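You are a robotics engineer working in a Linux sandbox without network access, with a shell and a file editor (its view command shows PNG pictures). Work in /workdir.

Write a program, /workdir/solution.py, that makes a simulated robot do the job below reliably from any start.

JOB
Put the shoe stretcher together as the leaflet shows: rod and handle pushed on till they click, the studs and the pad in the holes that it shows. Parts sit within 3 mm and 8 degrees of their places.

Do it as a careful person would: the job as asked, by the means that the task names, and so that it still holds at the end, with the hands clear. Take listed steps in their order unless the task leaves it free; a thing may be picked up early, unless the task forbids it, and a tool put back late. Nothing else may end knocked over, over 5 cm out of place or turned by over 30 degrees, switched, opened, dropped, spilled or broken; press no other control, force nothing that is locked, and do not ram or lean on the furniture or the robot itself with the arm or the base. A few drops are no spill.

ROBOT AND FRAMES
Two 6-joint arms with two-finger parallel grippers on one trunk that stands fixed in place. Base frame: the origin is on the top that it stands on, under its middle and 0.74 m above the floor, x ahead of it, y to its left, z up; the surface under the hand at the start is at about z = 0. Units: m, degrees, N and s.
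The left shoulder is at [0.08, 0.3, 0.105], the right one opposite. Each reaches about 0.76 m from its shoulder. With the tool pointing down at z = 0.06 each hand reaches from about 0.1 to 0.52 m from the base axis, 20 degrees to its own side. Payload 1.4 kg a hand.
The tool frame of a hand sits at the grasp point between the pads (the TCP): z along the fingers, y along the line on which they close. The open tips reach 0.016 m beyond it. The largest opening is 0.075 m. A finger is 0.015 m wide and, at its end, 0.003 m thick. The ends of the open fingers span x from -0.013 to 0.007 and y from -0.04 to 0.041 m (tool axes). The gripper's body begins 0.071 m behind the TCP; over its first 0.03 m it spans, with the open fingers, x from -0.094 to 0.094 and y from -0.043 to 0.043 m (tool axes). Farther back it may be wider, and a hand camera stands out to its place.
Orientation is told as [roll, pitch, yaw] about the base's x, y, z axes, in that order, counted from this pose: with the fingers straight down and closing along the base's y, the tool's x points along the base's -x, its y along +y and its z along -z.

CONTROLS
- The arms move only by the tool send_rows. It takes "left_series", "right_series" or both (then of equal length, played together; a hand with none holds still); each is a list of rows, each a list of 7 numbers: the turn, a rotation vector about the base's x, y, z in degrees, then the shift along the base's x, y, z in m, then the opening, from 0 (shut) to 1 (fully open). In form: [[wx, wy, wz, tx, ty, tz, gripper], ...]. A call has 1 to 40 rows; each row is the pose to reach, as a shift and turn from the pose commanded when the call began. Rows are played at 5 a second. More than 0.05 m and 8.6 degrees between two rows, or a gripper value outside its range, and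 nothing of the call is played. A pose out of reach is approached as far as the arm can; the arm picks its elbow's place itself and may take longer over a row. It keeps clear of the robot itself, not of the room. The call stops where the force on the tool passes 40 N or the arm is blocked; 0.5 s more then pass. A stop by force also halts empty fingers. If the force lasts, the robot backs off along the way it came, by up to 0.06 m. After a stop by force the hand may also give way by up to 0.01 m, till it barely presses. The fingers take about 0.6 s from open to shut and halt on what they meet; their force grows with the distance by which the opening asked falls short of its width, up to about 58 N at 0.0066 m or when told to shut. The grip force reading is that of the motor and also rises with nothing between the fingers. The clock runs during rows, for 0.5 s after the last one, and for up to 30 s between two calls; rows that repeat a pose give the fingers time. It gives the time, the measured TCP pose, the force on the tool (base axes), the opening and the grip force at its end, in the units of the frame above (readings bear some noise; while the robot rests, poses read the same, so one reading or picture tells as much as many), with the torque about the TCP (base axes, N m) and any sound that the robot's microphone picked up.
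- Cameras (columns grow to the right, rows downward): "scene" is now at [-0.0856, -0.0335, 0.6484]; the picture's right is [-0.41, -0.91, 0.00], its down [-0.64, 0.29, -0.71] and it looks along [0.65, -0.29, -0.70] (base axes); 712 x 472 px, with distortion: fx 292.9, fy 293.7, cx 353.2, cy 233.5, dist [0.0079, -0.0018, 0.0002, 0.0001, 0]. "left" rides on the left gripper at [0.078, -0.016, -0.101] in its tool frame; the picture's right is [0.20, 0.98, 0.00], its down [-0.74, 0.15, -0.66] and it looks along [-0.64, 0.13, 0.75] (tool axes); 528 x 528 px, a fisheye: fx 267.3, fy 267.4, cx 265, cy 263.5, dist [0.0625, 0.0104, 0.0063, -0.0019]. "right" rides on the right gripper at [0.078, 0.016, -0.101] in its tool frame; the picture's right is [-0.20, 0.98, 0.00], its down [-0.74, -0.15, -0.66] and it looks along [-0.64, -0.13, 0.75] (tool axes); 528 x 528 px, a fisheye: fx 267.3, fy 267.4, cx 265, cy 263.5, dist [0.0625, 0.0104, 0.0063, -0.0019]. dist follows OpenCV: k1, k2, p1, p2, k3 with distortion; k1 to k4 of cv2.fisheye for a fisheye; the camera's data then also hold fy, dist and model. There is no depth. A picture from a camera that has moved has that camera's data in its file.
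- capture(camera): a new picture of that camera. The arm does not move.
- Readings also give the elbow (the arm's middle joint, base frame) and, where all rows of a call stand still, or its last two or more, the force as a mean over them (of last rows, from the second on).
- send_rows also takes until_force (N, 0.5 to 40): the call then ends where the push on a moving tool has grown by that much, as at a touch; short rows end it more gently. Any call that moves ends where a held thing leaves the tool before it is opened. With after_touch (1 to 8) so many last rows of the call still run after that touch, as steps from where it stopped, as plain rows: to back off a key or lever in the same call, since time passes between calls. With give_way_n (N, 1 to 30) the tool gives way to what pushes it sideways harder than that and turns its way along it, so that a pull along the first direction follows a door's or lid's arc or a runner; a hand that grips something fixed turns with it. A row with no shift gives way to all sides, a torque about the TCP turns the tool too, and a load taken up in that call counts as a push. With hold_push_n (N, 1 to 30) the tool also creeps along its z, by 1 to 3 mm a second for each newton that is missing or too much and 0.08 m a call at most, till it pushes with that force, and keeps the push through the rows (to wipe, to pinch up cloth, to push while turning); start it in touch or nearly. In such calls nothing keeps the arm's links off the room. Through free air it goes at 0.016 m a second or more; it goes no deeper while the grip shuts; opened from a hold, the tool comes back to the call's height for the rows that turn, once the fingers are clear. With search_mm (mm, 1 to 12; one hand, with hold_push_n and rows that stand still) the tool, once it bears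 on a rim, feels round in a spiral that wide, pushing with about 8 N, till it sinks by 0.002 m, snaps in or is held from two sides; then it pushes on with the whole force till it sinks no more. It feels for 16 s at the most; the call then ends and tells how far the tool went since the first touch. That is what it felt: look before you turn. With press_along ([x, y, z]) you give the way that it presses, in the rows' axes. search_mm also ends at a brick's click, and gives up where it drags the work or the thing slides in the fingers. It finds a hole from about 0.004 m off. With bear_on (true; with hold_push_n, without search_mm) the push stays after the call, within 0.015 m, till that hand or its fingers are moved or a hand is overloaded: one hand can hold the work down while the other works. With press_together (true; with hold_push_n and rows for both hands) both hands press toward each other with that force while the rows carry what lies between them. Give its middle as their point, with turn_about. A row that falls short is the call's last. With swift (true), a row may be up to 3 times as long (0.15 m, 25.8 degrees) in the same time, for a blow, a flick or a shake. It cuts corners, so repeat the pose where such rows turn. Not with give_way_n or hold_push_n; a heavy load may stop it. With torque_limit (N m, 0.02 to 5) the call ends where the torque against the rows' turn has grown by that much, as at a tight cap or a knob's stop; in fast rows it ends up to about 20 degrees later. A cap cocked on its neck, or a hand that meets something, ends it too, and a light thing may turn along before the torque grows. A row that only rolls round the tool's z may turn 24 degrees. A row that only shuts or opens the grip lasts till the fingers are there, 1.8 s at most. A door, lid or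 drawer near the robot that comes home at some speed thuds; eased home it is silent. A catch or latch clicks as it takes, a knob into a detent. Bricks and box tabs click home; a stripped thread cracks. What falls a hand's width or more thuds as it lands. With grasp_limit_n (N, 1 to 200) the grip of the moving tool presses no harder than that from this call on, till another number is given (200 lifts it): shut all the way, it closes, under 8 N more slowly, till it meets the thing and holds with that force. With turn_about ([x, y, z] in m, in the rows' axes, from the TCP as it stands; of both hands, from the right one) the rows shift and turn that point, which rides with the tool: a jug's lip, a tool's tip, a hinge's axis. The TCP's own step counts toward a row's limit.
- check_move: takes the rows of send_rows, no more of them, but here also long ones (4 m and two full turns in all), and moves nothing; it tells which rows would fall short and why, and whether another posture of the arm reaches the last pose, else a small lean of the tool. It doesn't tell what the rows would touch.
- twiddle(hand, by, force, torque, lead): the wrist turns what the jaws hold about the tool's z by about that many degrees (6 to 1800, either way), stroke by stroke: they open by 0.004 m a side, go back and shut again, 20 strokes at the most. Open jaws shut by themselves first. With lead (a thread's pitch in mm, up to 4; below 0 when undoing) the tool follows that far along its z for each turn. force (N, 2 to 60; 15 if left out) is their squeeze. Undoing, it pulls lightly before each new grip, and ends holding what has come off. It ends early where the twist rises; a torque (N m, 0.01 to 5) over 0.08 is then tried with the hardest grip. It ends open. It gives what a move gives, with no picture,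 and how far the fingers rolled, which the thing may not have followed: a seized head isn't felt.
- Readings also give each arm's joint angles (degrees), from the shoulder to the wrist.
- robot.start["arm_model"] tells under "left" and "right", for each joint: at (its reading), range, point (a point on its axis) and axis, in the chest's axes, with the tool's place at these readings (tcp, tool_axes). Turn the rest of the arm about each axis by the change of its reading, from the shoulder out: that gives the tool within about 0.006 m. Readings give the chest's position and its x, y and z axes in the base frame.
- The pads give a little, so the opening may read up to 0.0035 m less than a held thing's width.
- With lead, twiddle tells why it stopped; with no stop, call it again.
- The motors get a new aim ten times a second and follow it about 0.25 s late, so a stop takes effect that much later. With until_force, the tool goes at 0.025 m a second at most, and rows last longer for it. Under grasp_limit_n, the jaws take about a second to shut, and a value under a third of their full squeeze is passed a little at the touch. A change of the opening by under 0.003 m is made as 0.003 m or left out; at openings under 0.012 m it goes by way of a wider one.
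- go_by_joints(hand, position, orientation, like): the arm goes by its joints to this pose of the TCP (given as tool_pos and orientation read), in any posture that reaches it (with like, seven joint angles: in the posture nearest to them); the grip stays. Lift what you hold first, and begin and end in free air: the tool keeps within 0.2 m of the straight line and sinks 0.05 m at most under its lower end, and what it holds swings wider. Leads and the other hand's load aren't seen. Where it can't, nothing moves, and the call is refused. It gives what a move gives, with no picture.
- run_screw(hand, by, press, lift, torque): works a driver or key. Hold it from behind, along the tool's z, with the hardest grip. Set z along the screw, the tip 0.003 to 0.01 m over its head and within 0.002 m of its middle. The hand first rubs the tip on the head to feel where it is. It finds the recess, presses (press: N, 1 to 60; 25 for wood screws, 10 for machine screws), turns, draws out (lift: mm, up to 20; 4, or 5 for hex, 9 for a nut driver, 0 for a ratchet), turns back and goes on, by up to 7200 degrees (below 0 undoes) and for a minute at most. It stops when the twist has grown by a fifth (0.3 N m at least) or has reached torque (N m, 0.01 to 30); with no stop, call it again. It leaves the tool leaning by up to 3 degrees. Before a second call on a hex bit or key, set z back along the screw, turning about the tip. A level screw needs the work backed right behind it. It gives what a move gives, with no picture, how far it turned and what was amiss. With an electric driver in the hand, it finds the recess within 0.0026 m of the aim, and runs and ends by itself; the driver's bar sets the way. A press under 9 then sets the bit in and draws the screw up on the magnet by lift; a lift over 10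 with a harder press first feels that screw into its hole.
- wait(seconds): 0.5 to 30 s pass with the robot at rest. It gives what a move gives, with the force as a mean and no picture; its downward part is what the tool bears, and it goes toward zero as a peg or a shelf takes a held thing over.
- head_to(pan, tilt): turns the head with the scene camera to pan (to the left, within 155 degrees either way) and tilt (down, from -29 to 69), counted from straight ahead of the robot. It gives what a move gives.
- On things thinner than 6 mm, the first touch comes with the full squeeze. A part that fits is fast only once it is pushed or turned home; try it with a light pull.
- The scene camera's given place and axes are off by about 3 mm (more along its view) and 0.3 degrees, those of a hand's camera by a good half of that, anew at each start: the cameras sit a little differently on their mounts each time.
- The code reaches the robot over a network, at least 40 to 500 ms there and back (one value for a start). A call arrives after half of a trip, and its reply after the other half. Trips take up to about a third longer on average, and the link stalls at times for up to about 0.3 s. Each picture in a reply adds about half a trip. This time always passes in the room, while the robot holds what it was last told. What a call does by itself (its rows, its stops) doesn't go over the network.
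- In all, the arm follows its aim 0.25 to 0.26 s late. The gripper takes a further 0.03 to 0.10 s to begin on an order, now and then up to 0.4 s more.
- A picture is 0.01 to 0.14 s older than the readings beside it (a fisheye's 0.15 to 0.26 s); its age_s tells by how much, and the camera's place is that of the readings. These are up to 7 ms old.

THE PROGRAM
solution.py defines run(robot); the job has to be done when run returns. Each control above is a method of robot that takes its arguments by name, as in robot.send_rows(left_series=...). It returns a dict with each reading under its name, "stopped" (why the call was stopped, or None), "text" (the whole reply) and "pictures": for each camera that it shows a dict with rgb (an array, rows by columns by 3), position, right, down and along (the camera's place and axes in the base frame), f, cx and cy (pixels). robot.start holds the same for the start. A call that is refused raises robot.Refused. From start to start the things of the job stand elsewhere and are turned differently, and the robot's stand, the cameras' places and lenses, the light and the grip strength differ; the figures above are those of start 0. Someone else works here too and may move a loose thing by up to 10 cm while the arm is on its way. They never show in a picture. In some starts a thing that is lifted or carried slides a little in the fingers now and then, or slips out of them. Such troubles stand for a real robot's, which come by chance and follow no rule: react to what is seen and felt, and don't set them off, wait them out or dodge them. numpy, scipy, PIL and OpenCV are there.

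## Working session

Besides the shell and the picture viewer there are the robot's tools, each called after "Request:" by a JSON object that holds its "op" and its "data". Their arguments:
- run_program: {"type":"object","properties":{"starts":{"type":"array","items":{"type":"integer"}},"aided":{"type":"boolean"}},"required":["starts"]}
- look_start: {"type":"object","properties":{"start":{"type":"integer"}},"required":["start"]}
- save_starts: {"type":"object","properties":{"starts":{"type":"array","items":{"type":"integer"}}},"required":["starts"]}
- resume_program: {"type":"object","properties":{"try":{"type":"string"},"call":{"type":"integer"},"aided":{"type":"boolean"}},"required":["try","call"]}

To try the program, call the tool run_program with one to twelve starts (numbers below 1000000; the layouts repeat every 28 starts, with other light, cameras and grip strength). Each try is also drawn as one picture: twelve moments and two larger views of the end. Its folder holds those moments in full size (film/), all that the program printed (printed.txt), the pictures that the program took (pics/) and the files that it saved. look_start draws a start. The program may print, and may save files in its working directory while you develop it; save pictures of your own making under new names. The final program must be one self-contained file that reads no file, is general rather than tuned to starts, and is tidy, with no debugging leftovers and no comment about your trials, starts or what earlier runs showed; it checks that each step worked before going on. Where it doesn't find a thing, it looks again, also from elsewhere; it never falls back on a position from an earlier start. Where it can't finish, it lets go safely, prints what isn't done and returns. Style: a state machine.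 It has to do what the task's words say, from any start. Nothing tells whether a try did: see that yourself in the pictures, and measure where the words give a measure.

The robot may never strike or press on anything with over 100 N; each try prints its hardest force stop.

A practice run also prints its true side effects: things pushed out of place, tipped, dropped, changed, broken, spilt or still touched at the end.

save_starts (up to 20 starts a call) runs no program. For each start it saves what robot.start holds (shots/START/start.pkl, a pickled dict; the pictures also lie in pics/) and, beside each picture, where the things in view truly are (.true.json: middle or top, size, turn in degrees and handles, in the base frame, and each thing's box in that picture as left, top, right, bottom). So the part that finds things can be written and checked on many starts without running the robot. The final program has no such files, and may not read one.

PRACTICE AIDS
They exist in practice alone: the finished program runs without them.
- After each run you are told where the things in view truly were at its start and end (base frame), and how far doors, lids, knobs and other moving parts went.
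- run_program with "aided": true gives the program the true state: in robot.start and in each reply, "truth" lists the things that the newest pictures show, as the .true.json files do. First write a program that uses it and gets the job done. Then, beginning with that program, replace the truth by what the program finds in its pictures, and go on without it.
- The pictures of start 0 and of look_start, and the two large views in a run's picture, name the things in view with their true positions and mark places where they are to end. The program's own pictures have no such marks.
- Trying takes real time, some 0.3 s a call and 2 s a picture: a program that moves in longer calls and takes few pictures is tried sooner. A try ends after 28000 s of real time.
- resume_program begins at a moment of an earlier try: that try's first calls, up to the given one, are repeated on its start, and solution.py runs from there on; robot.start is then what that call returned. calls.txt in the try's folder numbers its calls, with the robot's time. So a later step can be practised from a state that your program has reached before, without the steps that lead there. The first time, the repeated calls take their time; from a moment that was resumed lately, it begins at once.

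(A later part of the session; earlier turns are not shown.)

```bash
            redness = (colours[:, 0] + 1) / (colours[:, 1] + 1)
            greenest = redness < np.percentile(redness, 30) + 0.06
            self.mat_colour[picture.camera] = np.median(colours[greenest], axis=0)
        picture.balance(self.mat_colour.get(picture.camera, MAT_COLOUR))

    def measure(self, picture, outline, slopes, reach):
        """For each outline point: how far outside it the edge lies (pixels), and how sure that is."""
        local = carry(inverse(self.camera_pose(picture)), outline.points)
        outward = outline.normals @ self.camera_pose(picture)[:3, :3]
        pixels = picture.pixels(local)
        normals = unit(picture.pixels(local + 1e-5 * outward) - pixels)
        spread = np.sqrt(np.maximum(np.einsum("ij,ij->i", slopes @ self.cov, slopes), 0))
        offset, sure = picture.find_edges(pixels, normals, np.minimum(3 * spread + 2.5, reach), outline.solid.colour)
        seen = picture.rays(pixels + offset[:, None] * normals)
        return picture.focal[0] * np.einsum("ij,ij->i", seen, outward), sure * (sure > 0.25)

    def fit(self, picture, names, reaches=(24, 14, 8, 4, 2.5, 2.5)):
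        """Corrects the state by the outlines of the named things; gives (share matched, points) of each."""
        prior, total = self.snapshot(), np.zeros(len(self.cov))
        for reach in reaches:
            eye, camera_twists = self.camera_pose(picture)[:3, 3], self.camera_twists(picture)
            twists = {name: self.twists(name) - camera_twists for name in names}
            information, pull = np.zeros_like(self.cov), np.zeros(len(self.cov))
            matched = {name: np.zeros(2) for name in names}
            for outline in self.outlines(picture, names):
                scale = picture.focal[0] / np.linalg.norm(outline.points - eye, axis=1, keepdims=True)
                slopes = scale * np.hstack([np.cross(outline.points, outline.normals), outline.normals])
                slopes = slopes @ twists[outline.body]
                offset, sure = self.measure(picture, outline, slopes, reach)
                noise = np.hypot(0.6, outline.solid.roughness * scale[:, 0])
                weight = sure / (noise ** 2 + (reach / 10) ** 2) / (1 + (offset / np.maximum(reach / 3, noise)) ** 2)
                target, common = offset + slopes @ total, weight @ slopes
                share = 1 / (weight.sum() + 1 / outline.solid.blur ** 2)  # an outline may seem evenly too wide
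                information += slopes.T @ (weight[:, None] * slopes) - share * np.outer(common, common)
                pull += (weight * target) @ slopes - share * common * (weight @ target)
                matched[outline.body] += [np.sum((sure > 0) & (np.abs(offset) < 0.6 + noise)), len(sure)]
            cov = np.linalg.solve(np.eye(len(total)) + prior[1] @ information, prior[1])
            total = cov @ pull
            self.restore(prior)
            self._step(total)
        self.cov = (cov + cov.T) / 2
        return {name: (good / max(count, 1), int(count)) for name, (good, count) in matched.items()}


E
cat > src/b_shapes.py <<'E'
# ---------------------------------------------------------------- shapes

class Solid:
    """A convex piece of a thing, given by its corners in millimetres.

    colour: what its outline is matched to (None: it only hides and blocks). roughness: how far the
    model may be off. margin: by how much it is widened where it hides other things.
    """

    def __init__(self, corners, colour=None, roughness=0.1, margin=0.5, opaque=True, samples=70, blur=0.3):
        hull = ConvexHull(np.asarray(corners, float) * MM)
        self.corners = hull.points[hull.vertices]
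        self.colour, self.opaque, self.samples, self.blur = colour, opaque, samples, blur
        self.roughness, self.margin = roughness * MM, margin * MM
        self.centre = (self.corners.min(0) + self.corners.max(0)) / 2
        self.radius = np.linalg.norm(self.corners - self.centre, axis=1).max()
        _, first, plane_of = np.unique(np.round(hull.equations, 6) + 0.0, axis=0, return_index=True, return_inverse=True)
        self.planes, plane_of = hull.equations[first], plane_of.ravel()
        edges = [(*np.delete(hull.simplices[i], k), plane_of[i], plane_of[j])
                 for i, row in enumerate(hull.neighbors) for k, j in enumerate(row) if plane_of[i] < plane_of[j]]
        edges = np.array(edges)
        self.edge_ends, self.edge_planes = hull.points[edges[:, :2]], edges[:, 2:]

    def clearance(self, points):
        """A lower bound on the points' distances from the solid (below 0: inside)."""
        return (points @ self.planes[:, :3].T + self.planes[:, 3]).max(-1)

    def span(self, eye, rays, margin):
        """The distances at which rays enter and leave the solid."""
        height = self.planes[:, :3] @ eye + self.planes[:, 3] - margin
        closing = rays @ self.planes[:, :3].T
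        distance = -height / np.where(np.abs(closing) < 1e-12, 1e-12, closing)
        entering = closing <= -1e-12
        return np.where(entering, distance, -np.inf).max(1), np.where(entering, np.inf, distance).min(1)

    def outline(self, eye, spacing):
        """Points on the outline as seen from `eye`, `spacing` radians apart, and their outward normals."""
        facing = self.planes[:, :3] @ eye + self.planes[:, 3] > 0
        ends = self.edge_ends[facing[self.edge_planes[:, 0]] != facing[self.edge_planes[:, 1]]] - eye
        if len(ends) == 0:
            return np.zeros((0, 3)), np.zeros((0, 3))
        normals = np.cross(ends[:, 0], ends[:, 1])
        angles = np.arctan2(np.linalg.norm(normals, axis=1), np.einsum("ij,ij->i", ends[:, 0], ends[:, 1]))
        normals = unit(normals) * -np.sign(normals @ (self.centre - eye))[:, None]
        passed = np.cumsum(angles)
        marks = np.arange(spacing / 2, passed[-1], spacing)
        edge = np.searchsorted(passed, marks)
        left = passed[edge] - marks
        weights = np.column_stack([np.sin(left), np.sin(angles[edge] - left)]) / np.linalg.norm(ends[edge], axis=2)
        weights /= weights.sum(1, keepdims=True)
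        return eye + np.einsum("ij,ijk->ik", weights, ends[edge]), normals[edge]


def box(xs, ys, zs):
    return np.array(list(itertools.product(xs, ys, zs)), float)


def lathe(profile, sides=32):
    """Corners of a body turned about x, from (x, radius) pairs."""
    angles = np.arange(sides) * 2 * math.pi / sides
    return np.array([[x, radius * math.cos(a), radius * math.sin(a)] for x, radius in profile for a in angles])


def disc(centre, normal, radius, colour, **options):
    corners = lathe([(0, radius), (0.02, radius)], 20)
    return Solid(carry(frame(normal, np.cross(normal, EY), centre), corners), colour, opaque=False, **options)


#SHAPES
E
cat > src/b2_parts.py <<'E'
# Each part's frame has its origin on the side that goes on first and x along the way it comes off.
# The board's frame lies on the mat, x along the board toward the stretcher's handle, y toward the leaflet.

G = dict(
    toe_x=[-152, -149, -142, -130, -112, -90, -66, -35, -2],
    toe_w=[3, 11, 20, 29, 36.5, 39, 37, 31, 25],
    toe_h=[6, 13, 20, 26, 30, 33, 36, 39.5, 44], toe_n=[3.0],
    hx=[-117, -92, -67, -40], hy=[17.], hz=[3, 6, 9.7, 15.5], hr=[2.7], bush=[8., 4.5], axis=[24.],
    heel=[0.5, 54.5, 26, 26, 26, 46, 22, 22], heel_ring=[9.5, 4.5],
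    rod=[143, 4, 20, 25, 8], spacer=[40, 12], handle=[34, 9, 27, 6, 27],
    stud=[8, 8, 13, 4], pad=[14, 7, 13, 5], rack=[7.5],
)


def make_shapes(G):
    AXIS = G["axis"][0]
    a = np.linspace(0, math.pi, 17)
    e = 2 / G["toe_n"][0]
    toe = [[x, w * np.sign(math.cos(t)) * abs(math.cos(t)) ** e, h * abs(math.sin(t)) ** e - AXIS]
           for x, w, h in zip(G["toe_x"], G["toe_w"], G["toe_h"]) for t in a]
    holes = [(x, s * G["hy"][0], z) for x, z in zip(G["hx"][:3], G["hz"][:3]) for s in (1, -1)] + [(G["hx"][3], 0, G["hz"][3])]
    x0, x1, w0, w1, w2, hh, r, r2 = G["heel"]
    a = np.linspace(0, math.pi / 2, 8)
    plan = [(x0, w0)] + [(x1 - r + r * math.sin(t), w1 - r2 + r2 * math.cos(t)) for t in a]
    heel = [[x, s * y * k, z] for x, y in plan for s in (1, -1) for z, k in ((-AXIS, 1), (hh - AXIS, w2 / 26))]
    L, rr, c0, c1, cr = G["rod"]
    hl, hr, bx, br, bl = G["handle"]

    def button(g, colour):
        r, h0, h1, top = g
        return [Solid(lathe([(0, r), (h0, r), ((h0 + h1) / 2 + 0.25 * (h1 - h0), (r + top) / 2 + 0.15 * (r - top)), (h1, top)]), colour),
                Solid(lathe([(-12, 2.5), (0, 2.5)], 12))]
    rz = G["rack"][0]
    return {
        "board": [Solid(box((-292, 292), (-157, 157), (-0.02, 0)), "mat", opaque=False, samples=200, blur=0.15)],
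        "rack": [Solid(box((-285, 285), (-60, 60), (0, rz)), "wood", margin=0, samples=120)],
        "toe": [Solid(toe, "wood", roughness=0.6, margin=0.5, samples=120, blur=0.6),
                disc((0.1, 0, 0), EX, G["bush"][0], "brass"), disc((0.1, 0, 0), EX, G["bush"][1], "hole")]
               + [disc(np.array(h), (-0.15, h[1] * 0.015, 1), G["hr"][0], "hole", blur=1.0) for h in holes],
        "heel": [Solid(heel, "wood", roughness=0.3, samples=120)]
                + [disc((x, 0, 0), EX, r, c) for x in (0, 55) for r, c in zip(G["heel_ring"], ("brass", "hole"))],
        "rod": [Solid(lathe([(0, rr), (L, rr)]), "steel", samples=120, blur=1.0), Solid(lathe([(c0, cr), (c1, cr)]), "brass")],
        "spacer": [Solid(lathe([(0, G["spacer"][1]), (G["spacer"][0], G["spacer"][1])]), "black")],
        "handle": [Solid(lathe([(0, hr), (hl, hr)]), "red"),
                   Solid(carry(frame(EY, EZ, (bx, 0, 0)), lathe([(-bl, br - 1), (1 - bl, br), (bl - 1, br), (bl, br - 1)], 20)), "red")],
        "stud1": button(G["stud"], "white"), "stud2": button(G["stud"], "white"), "stud3": button(G["stud"], "white"),
        "pad": button(G["pad"], "blue"),
    }


SHAPES = make_shapes(G)

FINGER_TIP = np.vstack([box((6, -2), (0, 3), (16,)), box((7, -24), (0, 7), (-14,))])
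FINGER_ROOT = np.vstack([box((7, -24), (0, 7), (-14,)), box((7, -62), (0, 26), (-50,)), box((7, -88), (0, 26), (-72,))])
FINGERS = {sign: [Solid(FINGER_TIP * [1, sign, 1], margin=1.5), Solid(FINGER_ROOT * [1, sign, 1], margin=2)] for sign in (1, -1)}
PALM = Solid(box((7, -90), (-46, 46), (-61, -95)), margin=2)
NECK = Solid(carry(frame(EZ, EX, (-44, 0, 0)), lathe([(-200, 31), (-90, 31)], 12)), margin=2)
CAMERA_BLOCK = Solid(box((-18, 18), (-18, 18), (-26, 3)), margin=5)
LIMBS = [Solid(lathe([(-40, radius), (length / MM + 40, radius)], 8), margin=10)
         for length, radius in ((0.105, 50), (UPPER_ARM, 50), (FOREARM, 45), (WRIST, 45))]
HAND_CAMERA = {side: frame((0.203 * s, 0.979, 0), (-0.643, 0.133 * s, 0.754), (0.078, -0.016 * s, -0.101))
               for side, s in (("left", 1), ("right", -1))}


def hand_solids(side, opening):
    """The gripper's solids with their poses in the tool's frame."""
    result = [(solid, shift(0, sign * opening / 2, 0)) for sign in (1, -1) for solid in FINGERS[sign]]
    return result + [(PALM, np.eye(4)), (NECK, np.eye(4)), (CAMERA_BLOCK, HAND_CAMERA[side])]


def arm_solids(chain):
    points = [chain.points[0] * [1, 1, 0], *chain.points[1:5]]
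    return [(solid, frame(unit(b - a), chain.axes[1], a)) for solid, a, b in zip(LIMBS, points, points[1:])]


E
cat > dev/load.py <<'E'
import sys,glob,pickle,json,time,os
sys.path.insert(0,'/workdir/dev')
for _f in sorted(glob.glob('/workdir/src/[abc]*.py'),key=lambda f:f.replace('b_','b1_')): exec(compile(open(_f).read(),_f,'exec'))
from common import pk,bgr,mont,lab,crop,get
from common import load as load_start
np.set_printoptions(suppress=True,linewidth=200,precision=2)
def overlay(w,pic,names=None,k=2):
    im=cv2.resize(np.ascontiguousarray(pic.raw[...,::-1].astype(np.uint8)),None,fx=k,fy=k,interpolation=cv2.INTER_CUBIC)
    cam=w.camera_pose(pic)
    for o in w.outlines(pic,names or [b.name for b in w.known()]+['left','right']):
        off,sure=w.measure(pic,o,np.zeros((len(o.points),len(w.cov))),2.5)
        for p,a,s in zip(pic.pixels(carry(inverse(cam),o.points)),off,sure):
            cv2.circle(im,tuple(int(round(v*k+(k-1)/2)) for v in p),1 if k>1 else 0,(0,255,0) if s>0 and abs(a)<1 else (0,255,255) if s>0 else (0,0,255),-1)
    return im[::-1,::-1] if pic.fisheye else im
UP=frame(EZ,-EX,(0,0,0))
def seed(w,truth):
    b=get(truth,'board');w.place('board',None,shift(*b['centre'][:2],.009)@turn(EZ*b['yaw']*DEG),[0,0,.5*DEG,3*MM,3*MM,0])
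    flat=[.1*DEG,.1*DEG,1*DEG,1*MM,1*MM,.1*MM]
    w.place('rack','board',shift(0,-.09,0),flat);w.place('toe','board',shift(-.068,.04,.024),flat)
    h=get(truth,'heel');w.place('heel',None,shift(*h['centre'][:2],.033)@turn(EZ*h['yaw']*DEG)@shift(-.0275,0,0),[0]*6);w.attach('heel','board');w.place('heel','board',w.bodies['heel'].local,np.array(flat)*[1,1,2,2,2,1])
    s=[.5*DEG]*3+[1*MM,1*MM,.5*MM]
    w.place('rod','rack',shift(-.0865,-.009,.024),s);w.place('spacer','rack',shift(.115,-.009,.026),s);w.place('handle','rack',shift(.222,.015,.025),s)
    for i,u in enumerate((-.26,-.212,-.164)):w.place('stud%d'%(i+1),'rack',shift(u,-.03,.022)@UP,s)
    w.place('pad','rack',shift(-.235,.03,.022)@UP,s)
E
cat > dev/t11.py <<'E'
exec(open('dev/load.py').read())
d,t=load_start(2);w=World(d);seed(w,t);ims=[];S={}
names='mid toe1 toe3 toe4 toe5 pad1 stud1 stud2 rod1 rod2 sp1 sp2 ha1 ha2 he0 leaf1 leaf2 leaf4 he1'.split()
for n in names:
    p=pk('runs/004_start2/'+n+'.pkl');w.take_readings(p['read']);pic=Picture('right',p);t0=time.time();w.balance(pic)
    c0=w.pose('right')
    if n=='mid':s=w.snapshot();w.fit(pic,['board','rack'],(40,30,20,10,5));w.cov=s[1]*1
    r=w.fit(pic,[b.name for b in w.known()]);c1=w.pose('right')
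    print(n,'%.2f'%(time.time()-t0),(c1[:3,3]-c0[:3,3])*1e3,turn_between(c0,c1)/DEG,' '.join('%s %.2f/%d'%(k,*v) for k,v in r.items() if v[1]))
    ims.append(lab(overlay(w,pic,k=2),n))
e=w.errors[w.states['right']];print(e[w.OFFSET]/DEG,e[w.SAG]*1e3,e[w.FOOT]*1e3,e[w.SEAT]*1e3)
for b in w.known():print(b.name,b.local[:3,3]*1e3,turn_between(np.eye(4),b.local)/DEG)
mont([ims[i] for i in (1,8)],2)
E
python3 dev/t11.py
```

```text
mid 0.35 [ 0.86 -4.88  4.55] [-3.46 -1.08 -1.17] board 0.99/103 rack 0.99/82 toe 0.53/94 heel 0.45/75 rod 0.26/88 spacer 0.84/45 handle 0.81/16 stud3 1.00/3 pad 1.00/20
toe1 0.22 [-1.19 -2.68  0.15] [-0.63  0.35 -0.39] board 0.98/175 rack 0.99/90 toe 0.61/111 heel 0.71/42 rod 0.23/73 pad 0.70/23
toe3 0.24 [ 1.78 -0.73  0.59] [-0.23  0.16  0.09] board 0.60/176 rack 0.54/96 toe 0.59/104 rod 0.63/97 stud1 0.63/19 stud2 0.81/21 stud3 0.75/24 pad 1.00/15
toe4 0.22 [ 1.25 -0.18 -0.62] [-0.02  0.1  -0.08] board 1.00/100 rack 0.16/61 toe 0.55/123 rod 0.56/100 stud1 0.55/11 stud2 0.55/20 stud3 0.65/23
toe5 0.22 [ 0.02 -0.52  0.7 ] [ 0.19 -0.26  0.08] board 1.00/153 rack 0.89/90 toe 0.58/95 rod 0.66/62 stud2 0.10/10 stud3 0.67/24 pad 1.00/31
pad1 0.22 [ 0.38 -0.66 -1.07] [-0.49 -0.43 -0.01] board 1.00/126 rack 0.98/102 toe 0.75/123 rod 0.39/59 stud1 0.97/37 stud2 1.00/37 stud3 1.00/37 pad 0.98/57
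stud1 0.21 [-0.57 -0.08 -0.35] [-0.1  -0.1  -0.27] board 0.87/116 rack 0.52/94 toe 0.97/58 rod 0.27/90 stud1 0.76/34 stud2 1.00/36 stud3 0.97/36 pad 0.96/46
stud2 0.22 [-0.7  -0.33  0.59] [-0.29 -0.35  0.1 ] board 0.88/195 rack 0.82/85 toe 0.78/115 rod 0.42/55 stud1 0.85/13 stud2 0.68/40 stud3 0.85/46 pad 1.00/46
rod1 0.22 [ 0.06  0.52 -0.53] [ 0.48  0.2  -0.09] board 0.99/115 rack 0.97/110 toe 0.84/43 heel 0.12/17 rod 0.30/106 spacer 0.71/55 handle 0.90/49 stud3 0.76/29
rod2 0.20 [0.93 0.5  0.14] [ 0.36 -0.1   0.25] board 0.73/161 rack 1.00/112 toe 0.89/47 heel 0.00/12 rod 0.41/111 spacer 0.73/26
sp1 0.21 [ 2.09 -0.56 -0.07] [ 0.02 -0.24 -0.33] board 0.59/139 rack 0.92/117 heel 0.63/81 rod 0.17/58 spacer 0.93/42 handle 0.91/58
sp2 0.21 [ 0.54 -1.35 -1.34] [ 0.51 -0.22 -0.39] board 0.98/186 rack 0.85/105 toe 0.69/64 rod 0.06/101 spacer 0.90/42 handle 0.93/58
ha1 0.19 [-0.39  1.8  -0.62] [ 0.4  -0.07  0.08] board 1.00/113 rack 1.00/95 heel 0.59/37 rod 0.00/8 spacer 0.62/39 handle 0.75/106
ha2 0.19 [ 0.9   1.22 -0.2 ] [ 0.13 -0.05  0.1 ] board 0.28/119 rack 0.37/105 heel 0.55/118 spacer 0.90/39 handle 0.92/113
he0 0.19 [-0.42 -2.32 -0.06] [ 0.11 -0.28 -0.4 ] board 0.72/153 rack 0.45/78 heel 0.60/101 spacer 0.89/44 handle 0.93/83
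leaf1 0.16 [-1.23 -2.04 -0.45] [ 0.02  0.03 -0.4 ] board 0.99/188 heel 0.55/127
leaf2 0.15 [0.58 0.76 1.26] [ 0.16 -0.16  0.33] board 0.99/195 toe 1.00/13 heel 1.00/8
leaf4 0.14 [-0.74  1.15  0.75] [-0.07 -0.2  -0.16] board 0.99/194 toe 0.59/73
he1 0.17 [-0.86 -2.28 -0.72] [ 0.28 -0.12 -0.2 ] board 0.99/135 rack 0.61/44 heel 0.54/131
[ 0.93 -0.43 -0.19  2.19  3.43  2.54] [ 0.    0.83  0.84  8.51 13.27  0.  ] [ 7.08  1.46 -1.93] [-2.83 -0.55 -1.46  1.31 -0.67 -1.52]
board [ 344.45 -219.52    9.  ] [  0.     0.   -47.12]
rack [  0.02 -89.92   0.08] [-0.03  0.05  0.01]
toe [-68.12  39.92  24.09] [-0.03 -0.01 -0.54]
heel [307.19  92.39  24.06] [   0.11   -0.02 -179.96]
rod [-84.98  -9.57  23.55] [-0.    0.34  0.42]
spacer [115.    -9.35  25.83] [-0.02  0.38  0.21]
handle [221.57  14.82  25.37] [ 0.03  1.17 -0.1 ]
stud1 [-260.54  -30.23   22.05] [  0.14 -90.04  -0.13]
stud2 [-212.4   -30.22   21.96] [  0.18 -90.08  -0.16]
stud3 [-164.25  -30.12   22.13] [  0.22 -90.07  -0.24]
pad [-235.4    30.08   22.95] [ -0.11 -90.21   0.13]
```

View /workdir/v/a.png

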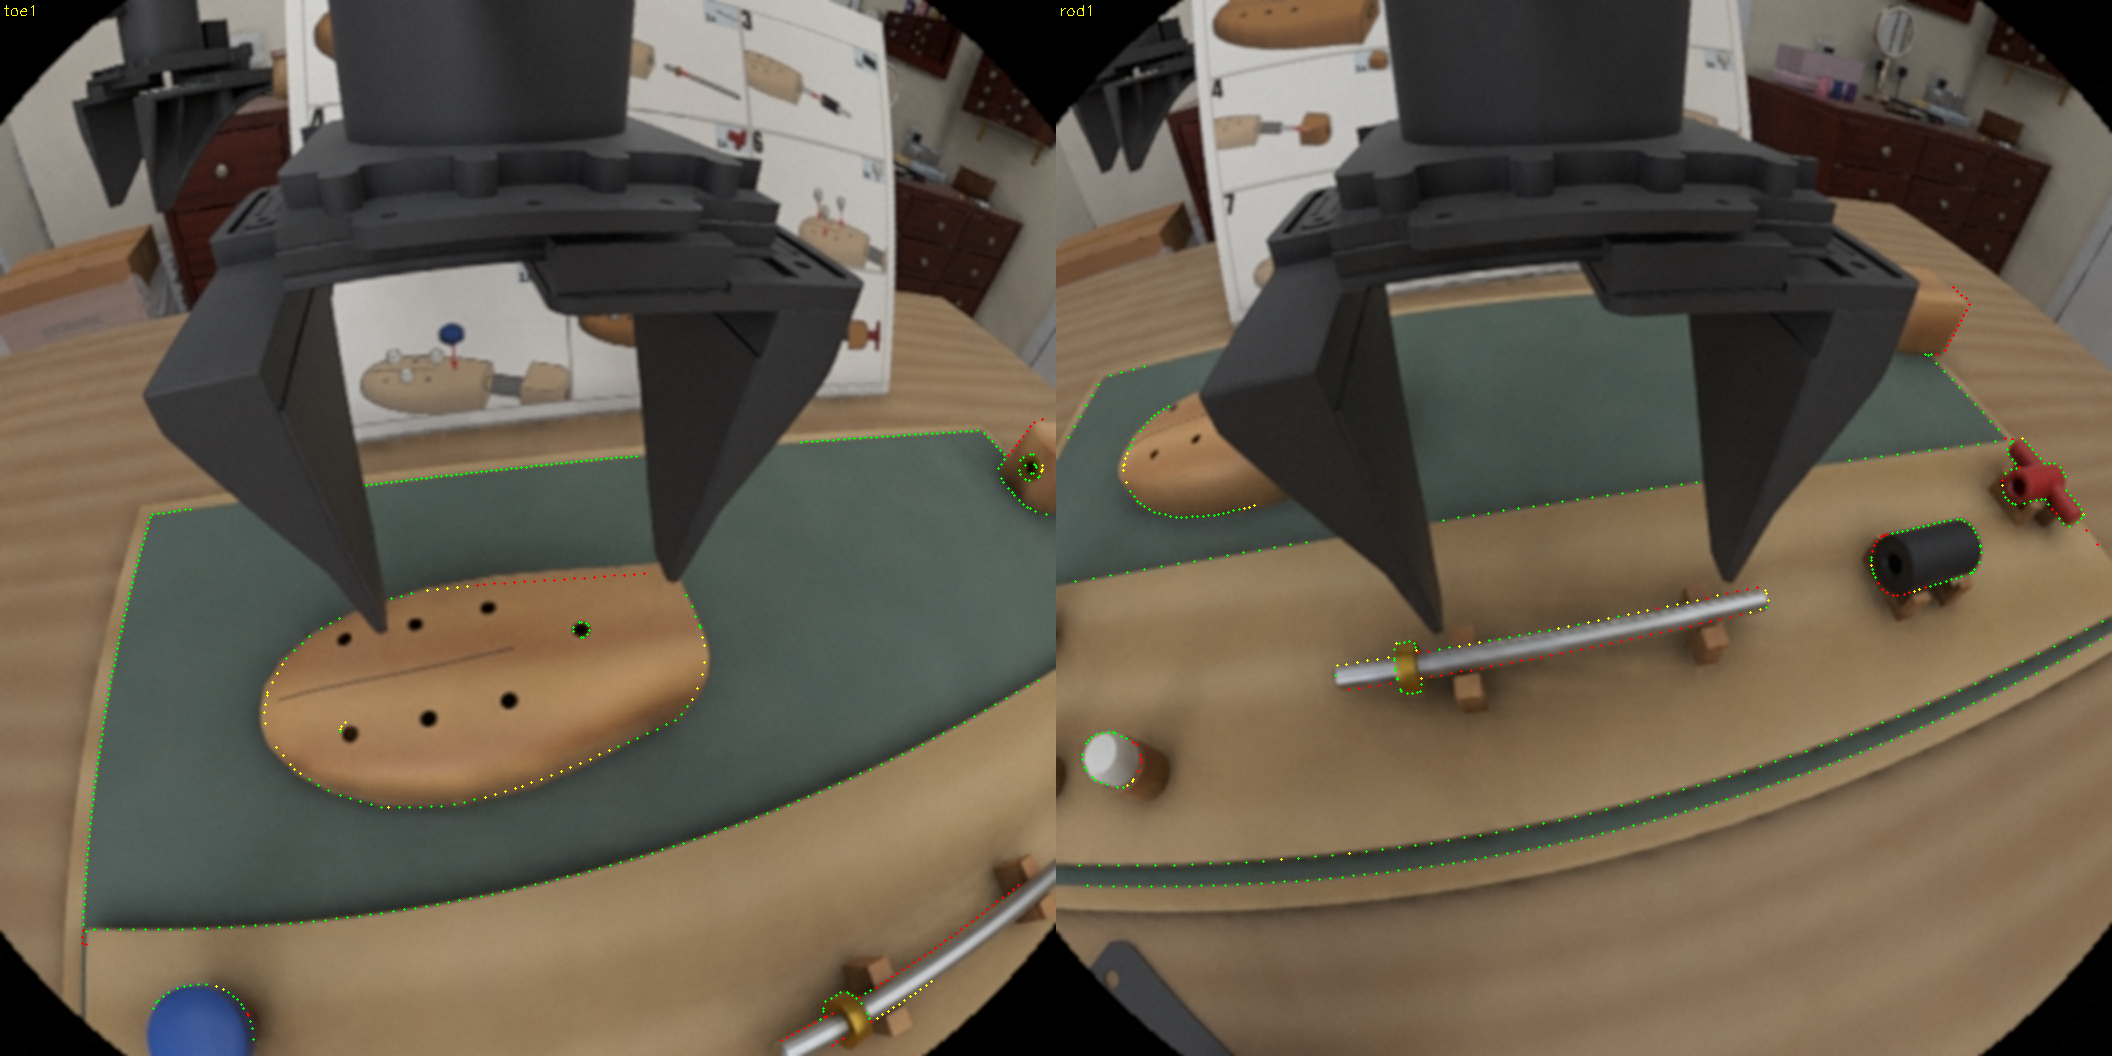

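```bash
cd /workdir; ls; ls src dev runs; cat src/a_geometry.py; cat src/b_shapes.py
```

```text
dev
pics
runs
shots
solution.py
src
start0
v
dev:
common.py
e1.py
e2.py
e3.py
load.py
t1.py
t10.py
t11.py
t2.py
t3.py
t4.py
t5.py
t6.py
t7.py
t8.py
t9.py
vis0.py
xlib.py

runs:
003_start2
004_start2
005_start2
006_start2

src:
a_geometry.py
b2_parts.py
b_shapes.py
c_vision.py
import itertools
import math

import cv2
import numpy as np
from scipy.spatial import ConvexHull
from scipy.spatial.transform import Rotation

# ---------------------------------------------------------------- geometry
# Metres and radians; a pose is a 4 x 4 matrix.

MM = 0.001
DEG = math.pi / 180
EX, EY, EZ = np.eye(3)


def skew(v):
    return np.array([[0, -v[2], v[1]], [v[2], 0, -v[0]], [-v[1], v[0], 0]])


def unit(v):
    return v / np.maximum(np.linalg.norm(v, axis=-1, keepdims=True), 1e-12)


def turn(vector):
    """The pose that turns by a rotation vector."""
    result = np.eye(4)
    result[:3, :3] = cv2.Rodrigues(np.asarray(vector, float))[0]
    return result


def shift(*vector):
    """The pose that shifts by x, y, z or by one vector."""
    result = np.eye(4)
    result[:3, 3] = np.ravel(vector)
    return result


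def frame(x_axis, z_axis, origin):
    result = shift(origin)
    z_axis = unit(np.asarray(z_axis, float))
    y_axis = unit(np.cross(z_axis, x_axis))
    result[:3, :3] = np.column_stack([np.cross(y_axis, z_axis), y_axis, z_axis])
    return result


def inverse(pose):
    result = np.eye(4)
    result[:3, :3] = pose[:3, :3].T
    result[:3, 3] = -pose[:3, 3] @ pose[:3, :3]
    return result


def carry(pose, points):
    return np.asarray(points) @ pose[:3, :3].T + pose[:3, 3]


def turn_between(start, end):
    """The rotation vector, in the outer axes, from one pose to another."""
    return Rotation.from_matrix(end[:3, :3] @ start[:3, :3].T).as_rotvec()


def nudged(pose, step):
    """The pose turned about its origin and shifted, both in the outer axes."""
    result = turn(step[:3]) @ pose
    result[:3, 3] = pose[:3, 3] + step[3:]
    return result


def twist_matrix(axes, origin):
    """Maps a step along `axes` (turn about `origin`, shift) to a twist in the base frame."""
    result = np.zeros((6, 6))
    result[:3, :3] = result[3:, 3:] = axes
    result[3:, :3] = skew(origin) @ axes
    return result


def heading(vector):
    return math.atan2(vector[1], vector[0])


def angle_between(a, b):
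    return math.acos(np.clip(unit(a) @ unit(b), -1, 1))


# ---------------------------------------------------------------- arm kinematics

SIDES = ("left", "right")
SHOULDER = {"left": np.array([0.06, 0.3, 0.105]), "right": np.array([0.06, -0.3, 0.105])}
SHOULDER_OUT, UPPER_ARM, FOREARM, WRIST = 0.02, 0.264, 0.25224, 0.074
ELBOW_STRAIGHT = 13.76 * DEG
TOOL_OFFSET = np.array([0.044, 0, 0.1663])
JOINT_LOW = np.array([-148, -88, 14, -88, -88, -118]) * DEG
JOINT_HIGH = np.array([148, 118, 175, 88, 88, 118]) * DEG
STIFFNESS = np.array([80.0, 80, 80, 10, 10, 10])  # N m per radian that a joint lies off its aim
FINGERS_DOWN = np.diag([-1.0, 1, -1, 1])
MAX_OPENING = 0.075


class Chain:
    """An arm at given joint angles: a point on each joint's axis, the axes and the tool's pose."""

    def __init__(self, side, q):
        out = np.array([math.cos(q[0]), math.sin(q[0]), 0])
        across = np.array([-out[1], out[0], 0])

        def slope(angle):
            return out * math.sin(angle) + EZ * math.cos(angle)

        pitch = q[1] + q[2] + q[3]
        shoulder = SHOULDER[side] + SHOULDER_OUT * out
        elbow = shoulder + UPPER_ARM * slope(q[1])
        wrist = elbow + FOREARM * slope(q[1] + q[2] - ELBOW_STRAIGHT)
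        centre = wrist + WRIST * slope(pitch)
        swing = slope(pitch + math.pi / 2)
        z_axis = slope(pitch) * math.cos(q[4]) - across * math.sin(q[4])
        y_axis = across * math.cos(q[4]) + slope(pitch) * math.sin(q[4])
        cos, sin = math.cos(q[5]), math.sin(q[5])
        self.tool = np.eye(4)
        self.tool[:3, :3] = np.array([swing * cos + y_axis * sin, y_axis * cos - swing * sin, z_axis]).T
        self.tool[:3, 3] = centre + self.tool[:3, :3] @ TOOL_OFFSET
        self.points = np.array([SHOULDER[side], shoulder, elbow, wrist, centre, centre])
        self.axes = np.array([EZ, across, across, across, swing, z_axis])

    def twists(self):
        return np.vstack([self.axes.T, np.cross(self.points, self.axes).T])

    def torques(self, force, point):
        """The joint torques that exert `force` at `point`."""
        return np.cross(self.axes, point - self.points) @ force

    def weight_torques(self):
        """The torques that the arm's own weight puts on its joints."""
        masses = ((1.5, self.points[1:3].mean(0), 2), (1.0, self.points[2:4].mean(0), 3),
                  (0.9, self.points[4], 4), (0.8, carry(self.tool, [-0.035, 0, -0.1]), 6))
        return sum(self.torques(-9.81 * kg * EZ, at) * (np.arange(6) < n) for kg, at, n in masses)


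def solve_joints(side, tool):
    """The joint angles for a tool pose, whatever their limits; None beyond the arm's length."""
    centre = tool[:3, 3] - tool[:3, :3] @ TOOL_OFFSET - SHOULDER[side]
    q0 = heading(centre)
    cos, sin = math.cos(q0), math.sin(q0)
    m = np.array([[cos, sin, 0], [-sin, cos, 0], [0, 0, 1]]) @ tool[:3, :3]
    pitch = (math.atan2(m[0, 2], m[2, 2]) + 0.5) % (2 * math.pi) - 0.5
    out = math.hypot(centre[0], centre[1]) - SHOULDER_OUT - WRIST * math.sin(pitch)
    up = centre[2] - WRIST * math.cos(pitch)
    bend = (out * out + up * up - UPPER_ARM ** 2 - FOREARM ** 2) / (2 * UPPER_ARM * FOREARM)
    if abs(bend) > 1:
        return None
    bend = math.acos(bend)
    q1 = math.atan2(out, up) - math.atan2(FOREARM * math.sin(bend), UPPER_ARM + FOREARM * math.cos(bend))
    q2 = bend + ELBOW_STRAIGHT
    return np.array([q0, q1, q2, pitch - q1 - q2, math.asin(np.clip(-m[1, 2], -1, 1)),
                     math.atan2(m[1, 0], m[1, 1])])


def joint_room(q):
    """How far the joints are from their nearest limit (below 0: beyond it)."""
    return -math.pi if q is None else float(min((q - JOINT_LOW).min(), (JOINT_HIGH - q).min()))


def read_tool(reply, side):
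    pose = shift(reply[side + "_tool_pos"])
    pose[:3, :3] = Rotation.from_euler("xyz", reply[side + "_orientation"], degrees=True).as_matrix()
    return pose @ FINGERS_DOWN


def read_joints(reply, side):
    """The joint angles; the tool's pose gives them more finely, except with a stretched elbow."""
    q = np.delete(np.array(reply[side + "_joint angles"], float), 2) * DEG
    q[4] -= math.pi / 2
    if side == "left":
        q[[0, 4, 5]] *= -1
    fine = solve_joints(side, read_tool(reply, side))
    return fine if fine is not None and np.abs(fine - q).max() < 1.0 * DEG else q


# ---------------------------------------------------------------- shapes

class Solid:
    """A convex piece of a thing, given by its corners in millimetres.

    colour: what its outline is matched to (None: it only hides and blocks). roughness: how far the
    model may be off. margin: by how much it is widened where it hides other things.
    """

    def __init__(self, corners, colour=None, roughness=0.1, margin=0.5, opaque=True, samples=70, blur=0.3):
        hull = ConvexHull(np.asarray(corners, float) * MM)
        self.corners = hull.points[hull.vertices]
        self.colour, self.opaque, self.samples, self.blur = colour, opaque, samples, blur
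        self.roughness, self.margin = roughness * MM, margin * MM
        self.centre = (self.corners.min(0) + self.corners.max(0)) / 2
        self.radius = np.linalg.norm(self.corners - self.centre, axis=1).max()
        _, first, plane_of = np.unique(np.round(hull.equations, 6) + 0.0, axis=0, return_index=True, return_inverse=True)
        self.planes, plane_of = hull.equations[first], plane_of.ravel()
        edges = [(*np.delete(hull.simplices[i], k), plane_of[i], plane_of[j])
                 for i, row in enumerate(hull.neighbors) for k, j in enumerate(row) if plane_of[i] < plane_of[j]]
        edges = np.array(edges)
        self.edge_ends, self.edge_planes = hull.points[edges[:, :2]], edges[:, 2:]

    def clearance(self, points):
        """A lower bound on the points' distances from the solid (below 0: inside)."""
        return (points @ self.planes[:, :3].T + self.planes[:, 3]).max(-1)

    def span(self, eye, rays, margin):
        """The distances at which rays enter and leave the solid."""
        height = self.planes[:, :3] @ eye + self.planes[:, 3] - margin
        closing = rays @ self.planes[:, :3].T
        distance = -height / np.where(np.abs(closing) < 1e-12, 1e-12, closing)
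        entering = closing <= -1e-12
        return np.where(entering, distance, -np.inf).max(1), np.where(entering, np.inf, distance).min(1)

    def outline(self, eye, spacing):
        """Points on the outline as seen from `eye`, `spacing` radians apart, and their outward normals."""
        facing = self.planes[:, :3] @ eye + self.planes[:, 3] > 0
        ends = self.edge_ends[facing[self.edge_planes[:, 0]] != facing[self.edge_planes[:, 1]]] - eye
        if len(ends) == 0:
            return np.zeros((0, 3)), np.zeros((0, 3))
        normals = np.cross(ends[:, 0], ends[:, 1])
        angles = np.arctan2(np.linalg.norm(normals, axis=1), np.einsum("ij,ij->i", ends[:, 0], ends[:, 1]))
        normals = unit(normals) * -np.sign(normals @ (self.centre - eye))[:, None]
        passed = np.cumsum(angles)
        marks = np.arange(spacing / 2, passed[-1], spacing)
        edge = np.searchsorted(passed, marks)
        left = passed[edge] - marks
        weights = np.column_stack([np.sin(left), np.sin(angles[edge] - left)]) / np.linalg.norm(ends[edge], axis=2)
        weights /= weights.sum(1, keepdims=True)
        return eye + np.einsum("ij,ijk->ik", weights, ends[edge]), normals[edge]


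def box(xs, ys, zs):
    return np.array(list(itertools.product(xs, ys, zs)), float)


def lathe(profile, sides=32):
    """Corners of a body turned about x, from (x, radius) pairs."""
    angles = np.arange(sides) * 2 * math.pi / sides
    return np.array([[x, radius * math.cos(a), radius * math.sin(a)] for x, radius in profile for a in angles])


def disc(centre, normal, radius, colour, **options):
    corners = lathe([(0, radius), (0.02, radius)], 20)
    return Solid(carry(frame(normal, np.cross(normal, EY), centre), corners), colour, opaque=False, **options)


#SHAPES
```

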